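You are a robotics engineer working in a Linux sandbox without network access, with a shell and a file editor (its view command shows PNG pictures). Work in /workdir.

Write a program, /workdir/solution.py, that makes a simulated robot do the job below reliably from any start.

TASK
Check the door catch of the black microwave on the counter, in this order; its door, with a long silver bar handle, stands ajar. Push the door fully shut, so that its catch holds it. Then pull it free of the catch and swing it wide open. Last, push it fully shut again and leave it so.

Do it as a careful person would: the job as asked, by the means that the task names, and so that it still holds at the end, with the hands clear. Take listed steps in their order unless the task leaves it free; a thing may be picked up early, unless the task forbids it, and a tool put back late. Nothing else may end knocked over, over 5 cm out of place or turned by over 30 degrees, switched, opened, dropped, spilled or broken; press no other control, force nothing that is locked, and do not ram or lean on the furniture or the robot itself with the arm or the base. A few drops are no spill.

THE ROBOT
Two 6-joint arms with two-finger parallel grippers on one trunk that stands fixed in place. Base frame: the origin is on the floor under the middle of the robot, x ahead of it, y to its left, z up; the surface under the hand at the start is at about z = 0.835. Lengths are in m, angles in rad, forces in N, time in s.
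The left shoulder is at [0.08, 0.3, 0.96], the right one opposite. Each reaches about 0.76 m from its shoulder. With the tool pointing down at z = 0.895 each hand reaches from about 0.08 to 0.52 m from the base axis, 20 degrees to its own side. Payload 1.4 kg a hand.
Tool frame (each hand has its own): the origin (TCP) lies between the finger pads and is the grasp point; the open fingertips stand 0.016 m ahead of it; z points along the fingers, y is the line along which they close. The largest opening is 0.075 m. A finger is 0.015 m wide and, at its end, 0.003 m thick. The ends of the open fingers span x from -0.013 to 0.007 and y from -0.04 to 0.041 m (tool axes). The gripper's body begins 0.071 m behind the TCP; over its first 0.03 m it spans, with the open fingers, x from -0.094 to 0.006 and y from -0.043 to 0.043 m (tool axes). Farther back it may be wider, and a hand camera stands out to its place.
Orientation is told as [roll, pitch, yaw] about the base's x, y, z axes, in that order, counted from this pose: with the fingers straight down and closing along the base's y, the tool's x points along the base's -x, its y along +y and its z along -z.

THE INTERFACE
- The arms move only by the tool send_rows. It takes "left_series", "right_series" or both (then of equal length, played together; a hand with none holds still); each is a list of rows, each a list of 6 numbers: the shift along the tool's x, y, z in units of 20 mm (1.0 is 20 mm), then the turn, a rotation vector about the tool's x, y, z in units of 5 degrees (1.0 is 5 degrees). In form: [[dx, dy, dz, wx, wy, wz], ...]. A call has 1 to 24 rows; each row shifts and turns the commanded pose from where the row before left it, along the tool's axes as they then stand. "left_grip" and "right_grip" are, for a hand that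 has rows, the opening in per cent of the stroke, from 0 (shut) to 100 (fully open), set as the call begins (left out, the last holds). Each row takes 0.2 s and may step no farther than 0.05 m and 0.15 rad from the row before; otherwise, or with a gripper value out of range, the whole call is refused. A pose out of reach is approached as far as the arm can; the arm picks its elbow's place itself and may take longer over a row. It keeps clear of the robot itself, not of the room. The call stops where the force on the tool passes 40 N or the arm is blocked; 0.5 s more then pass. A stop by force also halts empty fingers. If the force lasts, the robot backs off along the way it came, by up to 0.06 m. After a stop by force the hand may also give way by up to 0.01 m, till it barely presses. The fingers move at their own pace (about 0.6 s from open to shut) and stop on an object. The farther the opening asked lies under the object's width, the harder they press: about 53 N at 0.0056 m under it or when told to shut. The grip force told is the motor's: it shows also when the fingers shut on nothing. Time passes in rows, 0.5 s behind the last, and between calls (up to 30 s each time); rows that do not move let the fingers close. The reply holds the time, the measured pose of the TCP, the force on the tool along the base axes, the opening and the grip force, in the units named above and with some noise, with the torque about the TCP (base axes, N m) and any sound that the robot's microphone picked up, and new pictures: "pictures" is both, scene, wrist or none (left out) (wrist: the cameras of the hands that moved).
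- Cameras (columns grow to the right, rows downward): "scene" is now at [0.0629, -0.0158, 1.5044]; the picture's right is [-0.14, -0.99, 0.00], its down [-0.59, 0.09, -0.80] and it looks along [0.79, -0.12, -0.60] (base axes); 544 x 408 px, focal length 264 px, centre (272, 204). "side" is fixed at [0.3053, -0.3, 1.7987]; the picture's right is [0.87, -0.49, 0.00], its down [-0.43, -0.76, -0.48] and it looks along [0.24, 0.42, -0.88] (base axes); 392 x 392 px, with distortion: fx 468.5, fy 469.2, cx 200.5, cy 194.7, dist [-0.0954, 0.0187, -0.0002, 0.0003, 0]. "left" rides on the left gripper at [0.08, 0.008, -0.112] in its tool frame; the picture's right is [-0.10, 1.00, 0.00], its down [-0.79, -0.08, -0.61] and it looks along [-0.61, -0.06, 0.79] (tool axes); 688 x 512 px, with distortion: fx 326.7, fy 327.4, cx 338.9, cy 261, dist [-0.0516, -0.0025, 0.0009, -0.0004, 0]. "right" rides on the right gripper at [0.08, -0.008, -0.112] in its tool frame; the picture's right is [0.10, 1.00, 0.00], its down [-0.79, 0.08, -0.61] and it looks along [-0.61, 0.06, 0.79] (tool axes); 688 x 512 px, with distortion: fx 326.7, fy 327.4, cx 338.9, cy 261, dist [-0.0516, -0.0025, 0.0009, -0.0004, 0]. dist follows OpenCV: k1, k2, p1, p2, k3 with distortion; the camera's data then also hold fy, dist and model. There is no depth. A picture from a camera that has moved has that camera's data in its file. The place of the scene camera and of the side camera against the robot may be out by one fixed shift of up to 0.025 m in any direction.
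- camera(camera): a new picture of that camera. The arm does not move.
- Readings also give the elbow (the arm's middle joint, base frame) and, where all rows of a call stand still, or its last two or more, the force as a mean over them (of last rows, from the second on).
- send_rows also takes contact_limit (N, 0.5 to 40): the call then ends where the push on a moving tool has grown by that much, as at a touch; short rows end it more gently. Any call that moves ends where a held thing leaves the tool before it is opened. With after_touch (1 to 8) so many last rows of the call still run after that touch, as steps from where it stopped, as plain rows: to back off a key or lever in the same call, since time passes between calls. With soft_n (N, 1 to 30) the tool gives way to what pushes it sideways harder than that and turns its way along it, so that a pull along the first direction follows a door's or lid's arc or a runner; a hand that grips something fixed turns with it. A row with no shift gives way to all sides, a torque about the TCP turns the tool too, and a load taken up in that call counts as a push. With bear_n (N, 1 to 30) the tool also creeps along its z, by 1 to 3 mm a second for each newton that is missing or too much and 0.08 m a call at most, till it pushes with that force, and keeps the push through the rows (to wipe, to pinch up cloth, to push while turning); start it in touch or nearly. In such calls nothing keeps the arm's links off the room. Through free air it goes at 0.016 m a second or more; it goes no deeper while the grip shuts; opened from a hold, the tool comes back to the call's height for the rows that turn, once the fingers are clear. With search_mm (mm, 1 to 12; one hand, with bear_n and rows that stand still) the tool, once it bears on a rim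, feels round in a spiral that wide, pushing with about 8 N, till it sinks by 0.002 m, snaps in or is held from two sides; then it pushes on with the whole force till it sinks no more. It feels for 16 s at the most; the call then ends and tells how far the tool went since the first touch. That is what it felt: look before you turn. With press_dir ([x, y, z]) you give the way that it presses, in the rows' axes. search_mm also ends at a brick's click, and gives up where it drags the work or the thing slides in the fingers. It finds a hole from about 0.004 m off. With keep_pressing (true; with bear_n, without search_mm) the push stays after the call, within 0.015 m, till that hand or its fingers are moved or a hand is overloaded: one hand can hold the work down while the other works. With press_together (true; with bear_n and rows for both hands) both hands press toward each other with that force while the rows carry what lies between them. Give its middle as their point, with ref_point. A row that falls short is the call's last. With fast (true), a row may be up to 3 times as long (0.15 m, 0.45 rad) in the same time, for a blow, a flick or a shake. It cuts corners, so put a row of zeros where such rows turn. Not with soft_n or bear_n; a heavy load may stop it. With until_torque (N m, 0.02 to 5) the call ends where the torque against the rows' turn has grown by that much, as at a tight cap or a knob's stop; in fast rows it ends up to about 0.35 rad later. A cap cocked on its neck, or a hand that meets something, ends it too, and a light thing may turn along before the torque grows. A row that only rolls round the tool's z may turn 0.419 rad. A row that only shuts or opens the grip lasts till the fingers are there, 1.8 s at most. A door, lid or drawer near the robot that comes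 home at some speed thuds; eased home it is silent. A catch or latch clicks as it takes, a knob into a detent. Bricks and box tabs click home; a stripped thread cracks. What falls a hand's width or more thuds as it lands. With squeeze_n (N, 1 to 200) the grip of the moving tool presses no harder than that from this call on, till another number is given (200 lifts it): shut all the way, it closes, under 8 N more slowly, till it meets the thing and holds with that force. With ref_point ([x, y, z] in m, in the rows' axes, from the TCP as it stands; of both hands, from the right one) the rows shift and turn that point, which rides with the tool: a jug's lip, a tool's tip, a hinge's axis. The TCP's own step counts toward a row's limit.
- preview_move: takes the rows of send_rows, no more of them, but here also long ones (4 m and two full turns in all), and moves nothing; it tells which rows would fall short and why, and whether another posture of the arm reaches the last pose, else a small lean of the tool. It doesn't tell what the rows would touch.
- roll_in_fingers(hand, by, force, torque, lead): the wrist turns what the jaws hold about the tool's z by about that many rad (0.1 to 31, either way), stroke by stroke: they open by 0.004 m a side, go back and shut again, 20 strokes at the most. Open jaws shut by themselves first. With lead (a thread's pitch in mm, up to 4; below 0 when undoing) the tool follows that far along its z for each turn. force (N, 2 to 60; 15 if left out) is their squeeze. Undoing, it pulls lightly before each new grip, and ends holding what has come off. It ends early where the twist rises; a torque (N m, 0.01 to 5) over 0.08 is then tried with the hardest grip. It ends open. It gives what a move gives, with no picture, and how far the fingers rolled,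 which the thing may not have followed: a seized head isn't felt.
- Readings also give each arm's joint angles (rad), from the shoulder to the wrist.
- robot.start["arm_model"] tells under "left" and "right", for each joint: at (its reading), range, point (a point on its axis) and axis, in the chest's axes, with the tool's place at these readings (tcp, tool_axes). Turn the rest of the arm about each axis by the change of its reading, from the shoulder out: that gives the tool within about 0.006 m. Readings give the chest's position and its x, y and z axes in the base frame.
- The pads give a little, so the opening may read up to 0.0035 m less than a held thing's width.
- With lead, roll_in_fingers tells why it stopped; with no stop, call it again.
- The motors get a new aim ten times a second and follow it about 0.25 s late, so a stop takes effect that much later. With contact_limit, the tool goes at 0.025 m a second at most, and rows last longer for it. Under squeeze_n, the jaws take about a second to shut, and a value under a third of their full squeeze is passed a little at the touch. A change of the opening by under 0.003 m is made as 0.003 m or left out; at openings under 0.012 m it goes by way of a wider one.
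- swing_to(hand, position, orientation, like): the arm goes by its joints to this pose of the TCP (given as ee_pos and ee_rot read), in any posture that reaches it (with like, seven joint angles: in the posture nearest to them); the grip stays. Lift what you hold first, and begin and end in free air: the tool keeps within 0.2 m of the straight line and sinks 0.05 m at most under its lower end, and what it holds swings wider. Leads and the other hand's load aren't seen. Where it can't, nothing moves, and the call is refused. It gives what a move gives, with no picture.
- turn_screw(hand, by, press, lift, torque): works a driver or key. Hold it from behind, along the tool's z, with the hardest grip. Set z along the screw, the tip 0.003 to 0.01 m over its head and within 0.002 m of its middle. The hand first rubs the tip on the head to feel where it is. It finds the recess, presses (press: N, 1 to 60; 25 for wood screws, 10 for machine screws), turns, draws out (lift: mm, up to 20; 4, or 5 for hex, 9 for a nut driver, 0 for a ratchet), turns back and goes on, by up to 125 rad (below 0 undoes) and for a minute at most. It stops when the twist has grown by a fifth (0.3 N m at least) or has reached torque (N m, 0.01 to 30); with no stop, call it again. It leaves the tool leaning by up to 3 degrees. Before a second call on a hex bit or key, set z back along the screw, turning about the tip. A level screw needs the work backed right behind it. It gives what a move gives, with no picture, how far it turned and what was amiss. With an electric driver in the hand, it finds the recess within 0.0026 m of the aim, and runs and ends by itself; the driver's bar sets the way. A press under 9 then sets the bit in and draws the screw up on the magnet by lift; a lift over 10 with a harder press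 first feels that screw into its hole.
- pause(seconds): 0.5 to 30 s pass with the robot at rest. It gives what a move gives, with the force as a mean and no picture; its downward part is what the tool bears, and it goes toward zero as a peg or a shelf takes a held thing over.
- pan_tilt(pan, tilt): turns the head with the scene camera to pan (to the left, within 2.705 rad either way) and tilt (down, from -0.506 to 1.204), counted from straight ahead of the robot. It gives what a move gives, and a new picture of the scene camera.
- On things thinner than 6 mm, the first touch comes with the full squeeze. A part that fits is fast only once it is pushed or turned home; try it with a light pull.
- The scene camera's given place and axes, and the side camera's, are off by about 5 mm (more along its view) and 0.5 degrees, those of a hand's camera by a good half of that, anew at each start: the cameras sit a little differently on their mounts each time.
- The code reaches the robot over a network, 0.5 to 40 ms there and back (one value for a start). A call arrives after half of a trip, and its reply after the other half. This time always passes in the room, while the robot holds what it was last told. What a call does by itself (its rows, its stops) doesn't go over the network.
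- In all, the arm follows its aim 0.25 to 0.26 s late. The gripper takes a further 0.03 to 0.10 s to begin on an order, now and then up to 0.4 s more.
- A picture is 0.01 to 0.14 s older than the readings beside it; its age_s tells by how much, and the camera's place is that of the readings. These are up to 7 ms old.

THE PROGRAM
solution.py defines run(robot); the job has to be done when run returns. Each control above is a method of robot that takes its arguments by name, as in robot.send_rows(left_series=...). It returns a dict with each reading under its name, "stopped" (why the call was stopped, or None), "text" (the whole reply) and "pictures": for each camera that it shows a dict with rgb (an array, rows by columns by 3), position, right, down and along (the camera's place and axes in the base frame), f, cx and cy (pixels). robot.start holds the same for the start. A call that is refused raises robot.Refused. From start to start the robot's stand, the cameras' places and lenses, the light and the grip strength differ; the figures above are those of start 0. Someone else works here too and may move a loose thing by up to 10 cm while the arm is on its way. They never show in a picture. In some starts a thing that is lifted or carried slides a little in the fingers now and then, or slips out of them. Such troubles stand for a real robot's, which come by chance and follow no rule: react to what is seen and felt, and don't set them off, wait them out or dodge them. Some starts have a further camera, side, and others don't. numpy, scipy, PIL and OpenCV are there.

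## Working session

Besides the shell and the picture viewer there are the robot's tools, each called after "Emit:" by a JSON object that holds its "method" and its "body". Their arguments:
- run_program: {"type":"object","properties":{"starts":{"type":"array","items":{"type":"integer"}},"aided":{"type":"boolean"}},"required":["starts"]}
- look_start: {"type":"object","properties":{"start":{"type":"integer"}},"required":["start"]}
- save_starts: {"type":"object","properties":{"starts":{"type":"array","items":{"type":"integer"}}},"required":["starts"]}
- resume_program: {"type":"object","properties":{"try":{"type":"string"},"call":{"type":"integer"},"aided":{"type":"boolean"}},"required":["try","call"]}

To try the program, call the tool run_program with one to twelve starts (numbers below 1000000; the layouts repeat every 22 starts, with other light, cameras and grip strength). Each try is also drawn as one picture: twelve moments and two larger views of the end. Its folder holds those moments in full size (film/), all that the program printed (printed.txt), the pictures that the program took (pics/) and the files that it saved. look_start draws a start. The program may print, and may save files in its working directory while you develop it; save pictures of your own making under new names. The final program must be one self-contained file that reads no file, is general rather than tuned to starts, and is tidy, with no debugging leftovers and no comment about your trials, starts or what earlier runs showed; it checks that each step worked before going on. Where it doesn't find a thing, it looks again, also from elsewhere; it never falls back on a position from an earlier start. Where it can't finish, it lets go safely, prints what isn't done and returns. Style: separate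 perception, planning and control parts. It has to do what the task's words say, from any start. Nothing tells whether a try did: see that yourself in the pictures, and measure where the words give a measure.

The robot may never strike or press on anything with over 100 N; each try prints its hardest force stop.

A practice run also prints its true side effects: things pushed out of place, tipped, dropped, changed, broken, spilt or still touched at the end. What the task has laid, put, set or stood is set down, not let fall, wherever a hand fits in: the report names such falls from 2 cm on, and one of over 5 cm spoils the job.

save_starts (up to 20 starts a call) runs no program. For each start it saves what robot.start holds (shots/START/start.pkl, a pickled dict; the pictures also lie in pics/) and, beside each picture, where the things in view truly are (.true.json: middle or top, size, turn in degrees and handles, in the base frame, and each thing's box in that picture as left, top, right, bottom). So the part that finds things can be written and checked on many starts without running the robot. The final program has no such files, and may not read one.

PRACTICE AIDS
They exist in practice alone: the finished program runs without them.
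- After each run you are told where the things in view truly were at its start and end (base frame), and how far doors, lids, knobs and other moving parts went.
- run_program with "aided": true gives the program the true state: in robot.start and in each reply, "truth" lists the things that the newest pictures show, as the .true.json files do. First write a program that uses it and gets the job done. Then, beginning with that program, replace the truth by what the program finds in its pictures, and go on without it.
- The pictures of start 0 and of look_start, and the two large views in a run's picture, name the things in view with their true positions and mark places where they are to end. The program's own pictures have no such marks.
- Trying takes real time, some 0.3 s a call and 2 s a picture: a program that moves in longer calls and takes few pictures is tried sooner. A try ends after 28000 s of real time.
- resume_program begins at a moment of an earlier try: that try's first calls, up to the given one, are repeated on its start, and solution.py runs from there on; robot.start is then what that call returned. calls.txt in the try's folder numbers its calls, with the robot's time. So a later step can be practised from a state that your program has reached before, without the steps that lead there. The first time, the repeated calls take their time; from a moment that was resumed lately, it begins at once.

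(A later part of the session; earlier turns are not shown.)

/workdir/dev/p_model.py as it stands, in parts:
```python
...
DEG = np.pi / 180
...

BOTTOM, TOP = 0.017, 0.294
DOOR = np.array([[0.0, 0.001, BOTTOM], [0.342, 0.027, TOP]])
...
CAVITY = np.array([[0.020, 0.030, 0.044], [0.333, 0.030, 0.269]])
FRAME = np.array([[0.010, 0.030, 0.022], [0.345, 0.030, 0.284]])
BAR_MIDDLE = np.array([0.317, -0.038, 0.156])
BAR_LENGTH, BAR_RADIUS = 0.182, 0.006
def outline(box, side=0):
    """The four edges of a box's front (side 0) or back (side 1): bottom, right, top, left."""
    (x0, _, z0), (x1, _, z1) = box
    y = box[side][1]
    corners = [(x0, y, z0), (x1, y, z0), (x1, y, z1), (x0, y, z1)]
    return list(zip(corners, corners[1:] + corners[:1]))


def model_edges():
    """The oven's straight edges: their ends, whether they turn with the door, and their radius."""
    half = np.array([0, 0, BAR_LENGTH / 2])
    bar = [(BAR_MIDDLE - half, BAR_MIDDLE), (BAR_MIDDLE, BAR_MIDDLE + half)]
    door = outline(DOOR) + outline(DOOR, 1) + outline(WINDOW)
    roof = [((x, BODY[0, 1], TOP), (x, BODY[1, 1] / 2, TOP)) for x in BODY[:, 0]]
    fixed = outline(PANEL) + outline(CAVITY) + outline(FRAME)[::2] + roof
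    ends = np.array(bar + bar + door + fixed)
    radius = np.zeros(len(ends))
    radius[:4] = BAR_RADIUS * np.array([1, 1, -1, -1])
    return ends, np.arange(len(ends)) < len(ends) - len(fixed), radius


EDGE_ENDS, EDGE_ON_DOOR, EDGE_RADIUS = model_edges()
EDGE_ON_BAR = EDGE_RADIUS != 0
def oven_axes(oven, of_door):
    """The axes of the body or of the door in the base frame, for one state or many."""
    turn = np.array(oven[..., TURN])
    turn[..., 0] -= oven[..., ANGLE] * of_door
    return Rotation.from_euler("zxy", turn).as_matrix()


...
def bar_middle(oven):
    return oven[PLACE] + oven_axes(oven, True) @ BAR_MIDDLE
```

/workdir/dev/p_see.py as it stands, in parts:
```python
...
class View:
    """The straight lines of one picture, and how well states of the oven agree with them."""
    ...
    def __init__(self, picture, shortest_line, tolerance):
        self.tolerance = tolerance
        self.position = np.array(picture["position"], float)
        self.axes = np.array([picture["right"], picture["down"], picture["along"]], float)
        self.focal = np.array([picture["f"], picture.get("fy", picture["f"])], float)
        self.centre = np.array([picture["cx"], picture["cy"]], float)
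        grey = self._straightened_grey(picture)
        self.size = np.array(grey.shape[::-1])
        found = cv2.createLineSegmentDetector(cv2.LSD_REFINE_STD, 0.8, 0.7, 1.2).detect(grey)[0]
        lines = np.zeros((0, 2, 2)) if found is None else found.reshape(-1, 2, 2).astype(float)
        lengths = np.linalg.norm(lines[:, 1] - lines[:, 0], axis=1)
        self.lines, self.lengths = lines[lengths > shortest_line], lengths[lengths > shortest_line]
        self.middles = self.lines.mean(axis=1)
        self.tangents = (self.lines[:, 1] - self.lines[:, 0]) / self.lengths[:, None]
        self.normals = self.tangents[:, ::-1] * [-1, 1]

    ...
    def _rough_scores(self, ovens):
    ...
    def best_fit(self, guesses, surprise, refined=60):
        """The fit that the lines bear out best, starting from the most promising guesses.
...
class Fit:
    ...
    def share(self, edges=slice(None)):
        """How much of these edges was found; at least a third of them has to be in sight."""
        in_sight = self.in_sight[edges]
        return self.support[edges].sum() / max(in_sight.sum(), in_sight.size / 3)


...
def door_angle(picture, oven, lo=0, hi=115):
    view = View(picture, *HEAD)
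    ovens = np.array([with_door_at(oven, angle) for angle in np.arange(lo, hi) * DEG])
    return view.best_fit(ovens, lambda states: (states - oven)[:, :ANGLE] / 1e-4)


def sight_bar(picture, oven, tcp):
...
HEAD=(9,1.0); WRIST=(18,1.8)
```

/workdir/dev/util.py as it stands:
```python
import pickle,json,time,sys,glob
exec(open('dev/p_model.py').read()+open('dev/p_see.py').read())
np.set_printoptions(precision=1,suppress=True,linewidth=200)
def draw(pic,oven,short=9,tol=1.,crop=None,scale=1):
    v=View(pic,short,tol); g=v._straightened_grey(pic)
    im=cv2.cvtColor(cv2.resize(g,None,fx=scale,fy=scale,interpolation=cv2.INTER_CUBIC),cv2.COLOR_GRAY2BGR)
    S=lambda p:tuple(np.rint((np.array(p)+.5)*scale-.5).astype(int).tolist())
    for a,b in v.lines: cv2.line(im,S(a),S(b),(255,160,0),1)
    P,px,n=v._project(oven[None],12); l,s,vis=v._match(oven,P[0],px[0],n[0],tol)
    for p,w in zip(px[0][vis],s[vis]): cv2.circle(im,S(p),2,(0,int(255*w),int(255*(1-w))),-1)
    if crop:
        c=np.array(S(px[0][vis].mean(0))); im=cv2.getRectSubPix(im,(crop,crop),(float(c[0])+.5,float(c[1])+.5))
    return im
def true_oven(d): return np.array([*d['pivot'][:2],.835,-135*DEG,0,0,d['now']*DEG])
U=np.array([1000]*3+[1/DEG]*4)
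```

```bash
cd /workdir; python3 - <<'E'
s=open('dev/p_model.py').read()
a=s.index('BOTTOM, TOP ='); b=s.index('BAR_MIDDLE = np')
s=s[:a]+'''BOTTOM, TOP = 0.017, 0.292
DOOR = np.array([[0.003, 0.000, BOTTOM], [0.343, 0.026, TOP]])
PANEL = np.array([[0.346, 0.001, BOTTOM], [0.455, 0.028, TOP]])
BODY = np.array([[0.000, 0.028, BOTTOM], [0.455, 0.350, TOP]])
WINDOW = np.array([[0.044, 0.000, 0.058], [0.291, 0.000, 0.252]])
MOUTH = np.array([[0.016, 0.028, 0.031], [0.337, 0.028, 0.281]])
'''+s[b:]
s=s.replace('outline(CAVITY) + outline(FRAME)[::2]','outline(MOUTH)')
open('dev/p_model.py','w').write(s)
s=open('dev/p_see.py').read()
s=s.replace("cv2.LSD_REFINE_STD, 0.8, 0.7, 1.2","*LSD")+"LSD=(1,0.8,0.7,1.2)\n"
open('dev/p_see.py','w').write(s)
E
cat > dev/t3.py <<'E'
exec(open('dev/util.py').read())
D=pickle.load(open('dev/data.pkl','rb'))
rng=np.random.default_rng(0)
def loc(d):
    g=d['fit']+rng.normal(0,1,(1500,7))*[.012,.012,0,.04,0,0,.04]; g[:,2]=.835; g[:,4:6]=0
    return View(d['pic'],*HEAD).best_fit(g,off_the_counter,20)
for LSD in [(1,0.8,0.7,1.2),(0,0.8,0.7,1.2),(0,0.9,0.8,1.0),(0,0.99,0.8,0.7),(0,.99,.7,1.,30),(0,0.8,0.8,.7,30),(1,0.99,0.8,.7,30,0,.5)]:
    F=[loc(d) for d in D[:40]]; E=np.array([(f.oven-d['true'])*U for f,d in zip(F,D)])
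    print(LSD,E.mean(0),E.std(0),np.abs(E).max(0)[[3,6]],'share %.2f %.2f'%(np.mean([f.share() for f in F]),min(f.share() for f in F)))
    R={};ims=[]
    for d in D[40:]:
        if d['tag']=='aim': o=loc(d).oven
        elif d['cam']=='scene':
            t=d['true'][6]/DEG; f=door_angle(d['pic'],o,max(0,int(t)-10),int(t)+10); R.setdefault(0 if t<1 else 2 if t<5 else 25 if t<50 else 95,[]).append((f.oven[6]/DEG-t,100*f.share(EDGE_ON_DOOR)))
            if t<5 or t>50: ims.append(draw(d['pic'],f.oven,crop=600,scale=4))
    for k,v in sorted(R.items()): print('   ',k,np.array(v)[:,0],np.array(v)[:,1].astype(int))
cv2.imwrite('pics/z.png',np.vstack([np.hstack(ims[j:j+3]) for j in (0,6)]))
E
time python3 dev/t3.py
```

```text
(1, 0.8, 0.7, 1.2) [-1.6  2.4 -1.9  0.3  0.1 -0.   0.2] [7.7 7.2 5.4 0.5 0.2 0.1 0.3] [1.4 0.8] share 0.64 0.57
    0 [0.9 0.5 0.4 0.9 0.5 0.5] [60 61 73 54 65 62]
    2 [0.9 0.8 0.5 0.7 0.5 0.4] [66 68 69 57 70 59]
    25 [ 0.8 -0.1 -0.  -0.  -0.3  0.1] [48 65 48 68 53 55]
    95 [-2.8 -2.  -2.  -1.5 -2.  -0.7] [41 26 44 39 41 45]
(0, 0.8, 0.7, 1.2) [-1.9  2.5 -1.8  0.2  0.1 -0.   0.1] [7.9 7.2 5.5 0.7 0.2 0.2 0.5] [2.1 1.4] share 0.64 0.56
    0 [ 0.7  0.6  0.7  0.1 -0.4 -0.5] [64 74 74 63 63 61]
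    2 [ 0.7  0.8  0.7 -0.2 -0.5 -0.5] [69 70 73 64 77 63]
    25 [ 0.5 -0.1  0.1 -1.1 -1.3 -1.2] [50 64 56 63 47 54]
    95 [-3.3 -1.5 -1.4 -2.4 -2.9 -2.5] [44 25 47 40 46 44]
(0, 0.9, 0.8, 1.0) [-2.   2.3 -1.9  0.2  0.1 -0.   0.1] [7.8 7.3 5.4 0.7 0.2 0.2 0.5] [1.8 1.4] share 0.65 0.53
    0 [ 0.8  0.7  0.4  0.1 -0.4  0.5] [66 74 77 60 66 61]
    2 [ 0.7  0.8  0.4 -0.3 -0.5  0.5] [68 71 74 65 78 62]
    25 [ 0.6 -0.  -0.3 -1.  -1.3  0.1] [48 63 54 66 46 57]
    95 [-2.8 -1.4 -2.3 -3.5 -3.  -1.6] [46 28 44 40 42 43]
(0, 0.99, 0.8, 0.7) [-2.   2.2 -2.2  0.2  0.1 -0.   0.2] [7.9 7.1 5.  0.7 0.2 0.2 0.5] [1.5 1.3] share 0.66 0.55
    0 [ 0.8  0.7  0.4 -0.  -0.4  0.5] [62 69 79 61 68 66]
    2 [ 0.7  0.9  0.3 -0.4 -0.5  0.6] [69 68 76 65 78 63]
    25 [ 0.5  0.1 -0.2 -1.2 -1.1  0.6] [57 65 56 69 46 65]
    95 [-2.8 -1.  -1.2 -3.8 -2.7 -0.3] [47 54 45 44 45 44]
(0, 0.99, 0.7, 1.0, 30) [-2.3  2.1 -1.9  0.1  0.1 -0.1  0. ] [8.3 7.3 5.2 0.8 0.2 0.2 0.6] [2.2 1.2] share 0.64 0.52
    0 [ 1.   0.8  0.8  1.  -0.4  0.5] [74 78 81 73 73 71]
    2 [ 0.9  1.1  0.6  0.8 -0.4  0.6] [71 75 77 76 84 72]
    25 [ 0.7  0.5 -0.2  0.1 -1.2  0.4] [40 66 47 61 49 65]
    95 [-2.3 -0.7 -1.8 -2.  -2.6 -0.5] [49 58 58 62 48 49]
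(0, 0.8, 0.8, 0.7, 30) [-2.3  2.1 -1.5  0.1  0.  -0.1 -0.1] [8.3 7.2 5.6 1.  0.2 0.2 1.3] [3.  7.4] share 0.56 0.43
    0 [ 0.8  0.6  0.6 -0.1  1.   0.5] [61 73 67 61 52 60]
    2 [ 1.   0.9  0.9 -0.4  1.1  0.4] [67 74 78 71 61 59]
    25 [ 0.6 -0.1  0.2 -1.4 -8.5  0.7] [33 54 33 51 34 46]
    95 [-2.5 -2.2  4.1 -2.3  1.2 -1.2] [46 28 28 39 34 42]
(1, 0.99, 0.8, 0.7, 30, 0, 0.5) [-1.6  2.  -2.2  0.2  0.1 -0.   0.2] [7.7 7.2 5.  0.6 0.2 0.2 0.5] [1.7 1.2] share 0.66 0.55
    0 [ 0.9  0.8  0.4  1.  -0.5  0.5] [65 77 81 65 72 64]
    2 [ 0.8  1.1  0.5  0.8 -0.6  0.6] [68 74 79 75 77 63]
    25 [ 0.8  0.3  0.1  0.  -1.5  0.5] [62 68 55 67 58 62]
    95 [-2.9 -1.1 -2.  -2.5 -3.  -0.3] [46 35 51 47 46 46]
real	2m27.412s
user	2m25.471s
sys	0m2.563s
```

View /workdir/pics/z.png

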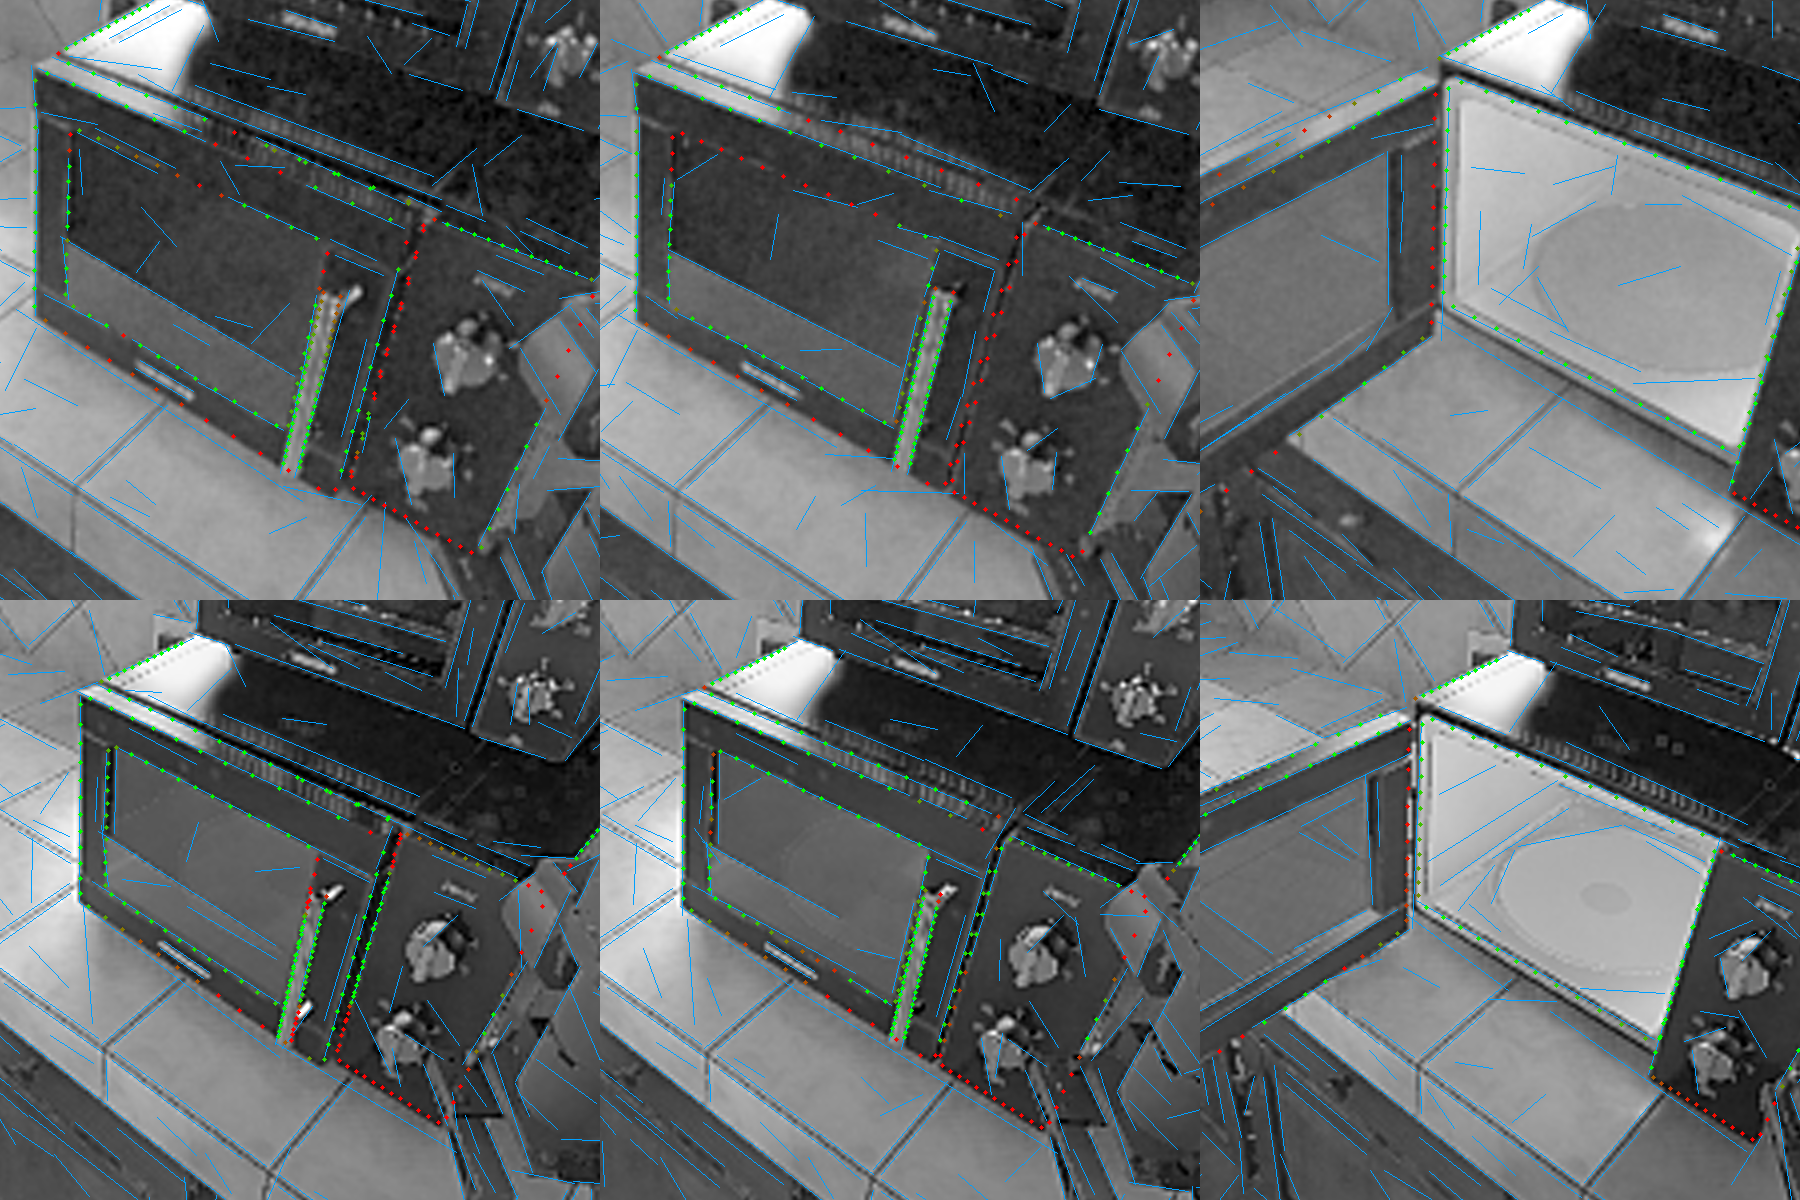

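```bash
cd /workdir; sed -i 's/BOTTOM, TOP = 0.017/BOTTOM, TOP = 0.007/' dev/p_model.py; sed -i 's/^for LSD in .*/for LSD in [(1,0.8,0.7,1.2),(0,0.8,0.7,1.2),(0,0.9,0.8,1.0),(1,0.99,0.8,.7,30,0,.5)]:/' dev/t3.py; python3 dev/t3.py
cat > dev/t4.py <<'E'
exec(open('dev/util.py').read())
D=pickle.load(open('dev/data.pkl','rb'))
exec(sys.argv[1] if len(sys.argv)>1 else '')
rng=np.random.default_rng(1); A=[]
for d in D:
    if d['cam']=='scene': continue
    T=d['true'];tcp=d['tcp'];R=[]
    z=bar_middle(T)-tcp; z[2]=0; z/=np.linalg.norm(z); B=np.array([z,[-z[1],z[0],0],[0,0,1]])
    for k in range(5):
        a=rng.uniform(0,6.3); g=T+(k>0)*np.array([.03*np.cos(a),.03*np.sin(a),0,rng.normal(0,DEG),0,0,rng.normal(0,.7*DEG)])
        f=sight_bar(d['pic'],g,tcp)
        E=oven_axes(g,True)@oven_axes(f.oven,True).T; bar=tcp+E@(bar_middle(f.oven)-tcp)
        R.append(np.r_[B@(bar-bar_middle(T))*1000,100*f.share(),100*f.share(EDGE_ON_BAR)])
    R=np.array(R); A.append(R[1:]-R[0]); print(d['run'][9:],d['cam'],round(T[6]/DEG),'depth',R[:,0],'lat',R[:,1],R[:,3:].min(0).astype(int))
A=np.concatenate(A); print(A.std(0),np.abs(A).max(0))
E
python3 dev/t4.py
```

```text
(1, 0.8, 0.7, 1.2) [-1.2  1.9 -1.9  0.2 -0.  -0.   0.2] [7.8 7.3 5.4 0.5 0.2 0.2 0.2] [1.3 0.7] share 0.65 0.59
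    0 [0.6 0.5 0.4 1.  0.5 0.4] [61 62 74 54 65 63]
    2 [0.6 0.7 0.5 0.7 0.5 0.3] [68 69 70 55 69 60]
    25 [ 0.4 -0.1  0.   0.1 -0.2 -0.3] [47 65 47 68 52 55]
    95 [-0.5 -1.3 -1.  -0.6  0.5 -0.5] [43 23 43 39 35 42]
(0, 0.8, 0.7, 1.2) [-1.7  2.2 -1.8  0.1  0.   0.   0. ] [7.7 7.3 5.3 0.4 0.2 0.2 0.2] [1.3 0.5] share 0.66 0.57
    0 [0.5 0.7 0.6 0.8 0.4 0.5] [68 79 79 66 65 66]
    2 [0.6 0.8 0.7 0.7 0.4 0.3] [72 71 75 62 73 62]
    25 [ 0.3 -0.   0.  -0.2 -0.3 -0.1] [49 66 56 63 48 53]
    95 [-3.1 -0.7 -1.  -0.7  0.4 -1.1] [42 21 46 39 43 40]
(0, 0.9, 0.8, 1.0) [-2.2  2.2 -1.9  0.1  0.   0.  -0.2] [7.9 7.6 5.1 0.4 0.2 0.2 1.5] [1.3 9.4] share 0.67 0.53
    0 [0.6 0.8 0.5 0.8 0.5 0.5] [72 80 82 64 68 68]
    2 [0.6 0.8 0.5 0.6 0.4 0.4] [73 72 76 64 74 66]
    25 [ 0.2  0.  -0.1 -0.2 -0.3 -0.1] [49 64 55 67 47 56]
    95 [-0.8 -0.8 -1.2 -0.5  0.8 -1.4] [43 22 43 40 41 39]
(1, 0.99, 0.8, 0.7, 30, 0, 0.5) [-2.3  1.9 -1.9  0.1  0.   0.   0. ] [7.5 7.2 5.  0.5 0.2 0.2 0.3] [1.4 0.8] share 0.68 0.58
    0 [ 0.7  0.8  0.5  0.8 -0.   0.3] [68 81 84 64 74 66]
    2 [ 0.6  1.1  0.5  0.6 -0.   0.3] [71 76 81 77 77 64]
    25 [ 0.4  0.2  0.  -0.3 -0.8  0.1] [61 67 56 68 58 62]
    95 [-0.7 -0.9 -0.6 -1.  -0.5 -0.8] [49 29 53 43 46 43]
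start1 right 25 depth [12.1 12.2 11.9 12.7 10.3] lat [2.2 3.6 2.9 1.6 2.6] [66 73]
start1 right 2 depth [ 9.8  9.8  9.7 10.4  9.7] lat [3.5 3.1 4.8 0.6 3.8] [77 87]
start1 right 0 depth [8.7 6.  6.4 6.5 6.7] lat [3.8 4.5 0.5 2.5 2.5] [78 90]
start1 left 24 depth [13.  12.8 14.   2.1 14.5] lat [ 8.5 11.7 11.9  6.5  4.4] [67 85]
start1 left 24 depth [18.1 18.  -3.  18.2 16.9] lat [  8.5   9.5 -40.6  11.6   9.2] [33 42]
start13 right 25 depth [-10.4 -10.  -10.2  -0.3 -11.1] lat [ 0.8 -0.9 -0.6  3.2  0.7] [55 56]
start13 right 2 depth [-10.1  -8.5 -10.3 -10.3 -10.4] lat [-0.9  4.2  0.6 -2.9 -1.4] [70 85]
start13 right 0 depth [ -9.2 -10.8  -9.3  -8.3 -10.8] lat [-1.2 -0.9 -2.5 -0.4 -4.1] [72 81]
start13 left 25 depth [ 3.   3.1  1.9 -0.8  3.2] lat [-5.8  5.4 -1.3 -6.6 -4.3] [78 98]
start13 left 25 depth [1.1 0.3 1.6 1.3 1.3] lat [-4.1 -4.9 -4.4 -4.5 -2.2] [73 85]
start2 right 25 depth [-12.7 -11.7 -12.7 -12.8 -13.1] lat [-0.7  3.8  3.3 -4.3 -0.3] [60 64]
start2 right 2 depth [-11.6  26.2 -12.3 -11.4  12.4] lat [-1.8 -9.2 -2.3  0.3 -3.5] [58 82]
start2 right 0 depth [-11.  -11.7 -10.9 -11.2  12.9] lat [-1.7 -6.5 -2.7 -4.5 -3.1] [61 93]
start2 left 26 depth [ 6.4  1.3 -2.5  4.   1. ] lat [ 4.5  4.5  8.4  7.1 -3.3] [68 94]
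start2 left 26 depth [6.1 5.3 5.7 6.5 6.6] lat [5.2 5.6 3.5 4.5 7.1] [68 86]
start3 right 25 depth [-1.9 -1.4 -1.5 -2.2 -1.3] lat [ 2.9  5.2  3.1 -1.4 -0.7] [61 65]
start3 right 2 depth [-0.8 -0.4 -0.8  0.1 -0.2] lat [2.3 5.2 3.2 1.7 2.4] [67 87]
start3 right 0 depth [-0.8 -3.2 -0.9 -0.9 -1.1] lat [2.4 2.3 0.3 0.4 2.6] [70 94]
start3 left 24 depth [ 5.9 22.8  2.2  4.2 11.6] lat [ 1.6  9.2 -1.2 -5.5  2.3] [67 80]
start3 left 24 depth [6.7 8.1 5.6 6.1 2.8] lat [ 2.9  3.2 -0.1  4.5  3.8] [66 69]
start34 right 25 depth [4.5 5.  5.1 3.9 4.6] lat [ 0.9  3.3  1.6  0.6 -1.4] [61 56]
start34 right 2 depth [2.6 2.6 2.5 2.8 0.6] lat [-0.1 -2.7  2.9 -1.4 -0.6] [69 82]
start34 right 0 depth [ 3.7  3.8  4.1  3.4 -7.5] lat [ 0.1 -0.9  1.   6.  -1.4] [67 86]
start34 left 25 depth [-3.8  0.3 -3.2 -5.3 -2.3] lat [-3.4 -1.  -0.6 -0.9 -5.1] [74 79]
start34 left 25 depth [-1.6 -0.6 -3.2 -1.  -1.4] lat [-1.7  1.1 -2.9 -4.7  4.4] [65 76]
start4 right 25 depth [7.7 7.7 8.3 6.9 5.6] lat [1.9 1.8 2.7 0.8 1.8] [60 64]
start4 right 2 depth [6.7 9.4 6.5 6.7 6.6] lat [2.3 3.7 4.3 4.  0.4] [65 82]
start4 right 0 depth [8.5 8.6 8.9 8.1 8.2] lat [ 2.   3.5  2.5 -0.6  2.2] [74 91]
start4 left 24 depth [-6.9 -9.2 -7.6 -8.5 -7.3] lat [-11.1  -9.8  -8.9 -13.3  -4.8] [72 96]
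start4 left 24 depth [-7.2 -7.8 -7.3 -7.9 -6.5] lat [ -9.2  -8.  -10.5  -8.6  -8.2] [71 76]
[5.8 5.3 1.1 3.9 4.4] [37.8 49.1  6.3 35.4 39.8]
```

```bash
cd /workdir; sed -i 's/door = outline(DOOR) + outline(DOOR, 1) + outline(WINDOW)/door = outline(DOOR) + outline(DOOR, 1) + outline(WINDOW) + outline(WINDOW, 1)/; s/\[0.291, 0.000, 0.252\]/[0.291, 0.026, 0.252]/' dev/p_model.py; sed -i 's/^LSD=.*/LSD=(0,0.8,0.7,1.2)/' dev/p_see.py
cat > dev/t5.py <<'E'
exec(open('dev/util.py').read())
D=pickle.load(open('dev/data.pkl','rb'))
old=View.best_fit
def two(self,g,s,refined=60):
    sc=self._rough_scores(g)-self.SURPRISE_COST*(s(g)**2).sum(1); top=g[np.argsort(-sc)[:100]]
    G=top[:,None]+0.3*(g-g.mean(0))[:30000].reshape(100,-1,7); G[:,0]=top; F=G.reshape(-1,7)
    sc=(self._rough_scores(F)-self.SURPRISE_COST*(s(F)**2).sum(1)).reshape(100,-1)
    return old(self,G[np.arange(100),sc.argmax(1)],s,100)
exec(sys.argv[1] if len(sys.argv)>1 else '')
rng=np.random.default_rng(1); A=[]
for d in D:
    if d['cam']=='scene': continue
    T=d['true'];tcp=d['tcp'];R=[]
    z=bar_middle(T)-tcp; z[2]=0
    if np.linalg.norm(z)>.16: continue
    z/=np.linalg.norm(z); B=np.array([z,[-z[1],z[0],0],[0,0,1]])
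    for k in range(6):
        a=rng.uniform(0,6.3); g=T+(k>0)*np.array([.03*np.cos(a),.03*np.sin(a),0,rng.normal(0,.5*DEG),0,0,rng.normal(0,.5*DEG)])
        f=sight_bar(d['pic'],g,tcp)
        E=oven_axes(g,True)@oven_axes(f.oven,True).T; bar=tcp+E@(bar_middle(f.oven)-tcp)
        R.append(np.r_[B@(bar-bar_middle(T))*1000,100*f.share(),100*f.share(EDGE_ON_BAR),T[6]/DEG])
    R=np.array(R); R[:,:3]-=R[0,:3]; A.append(R[1:])
A=np.concatenate(A); bad=np.hypot(A[:,0],A[:,1])>8
print(sys.argv[1:],len(A),'good',A[~bad].std(0)[:2],A[~bad].min(0)[3:5],'\n',A[bad])
E
export OMP_NUM_THREADS=1 OPENBLAS_NUM_THREADS=1
(python3 dev/t5.py "" ; python3 dev/t5.py "View.CHANCE_SUPPORT=.45;View.SURPRISE_COST=.05") & python3 dev/t5.py "View.best_fit=two" ; wait
```

```text
[''] 120 good [1.1 1.4] [63.9 56.1] 
 [[ 41.1  14.8   5.2  45.3  45.5  25. ]
 [  9.1   0.7  -0.9  53.3  69.   25. ]
 [-16.4   7.8  -0.3  72.8  90.3   2.5]
 [-16.3   9.3   0.1  74.   90.1   2.5]
 [ -2.2  11.7  -6.5  60.6  49.   24.1]
 [-13.8  -2.4  -8.8  59.6  67.9  24.1]]
['View.best_fit=two'] 120 good [1.  1.5] [61.5 50.6] 
 [[44.1  8.  -1.2 42.2 56.  25. ]
 [ 9.3  0.9 -1.  53.2 68.6 25. ]
 [17.5 -7.1  0.3 65.1 87.1  2.5]
 [17.4 -7.4  0.2 64.4 87.2  2.5]]
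['View.CHANCE_SUPPORT=.45;View.SURPRISE_COST=.05'] 120 good [1.  1.4] [63.9 56.1] 
 [[ 10.2   1.2  -0.4  55.1  58.   25. ]
 [-16.4   7.8  -0.3  72.8  90.3   2.5]
 [-16.3   9.3   0.1  74.   90.1   2.5]
 [ -2.2  11.7  -6.5  60.6  49.   24.1]
 [-13.8  -2.4  -8.8  59.6  67.9  24.1]]
```

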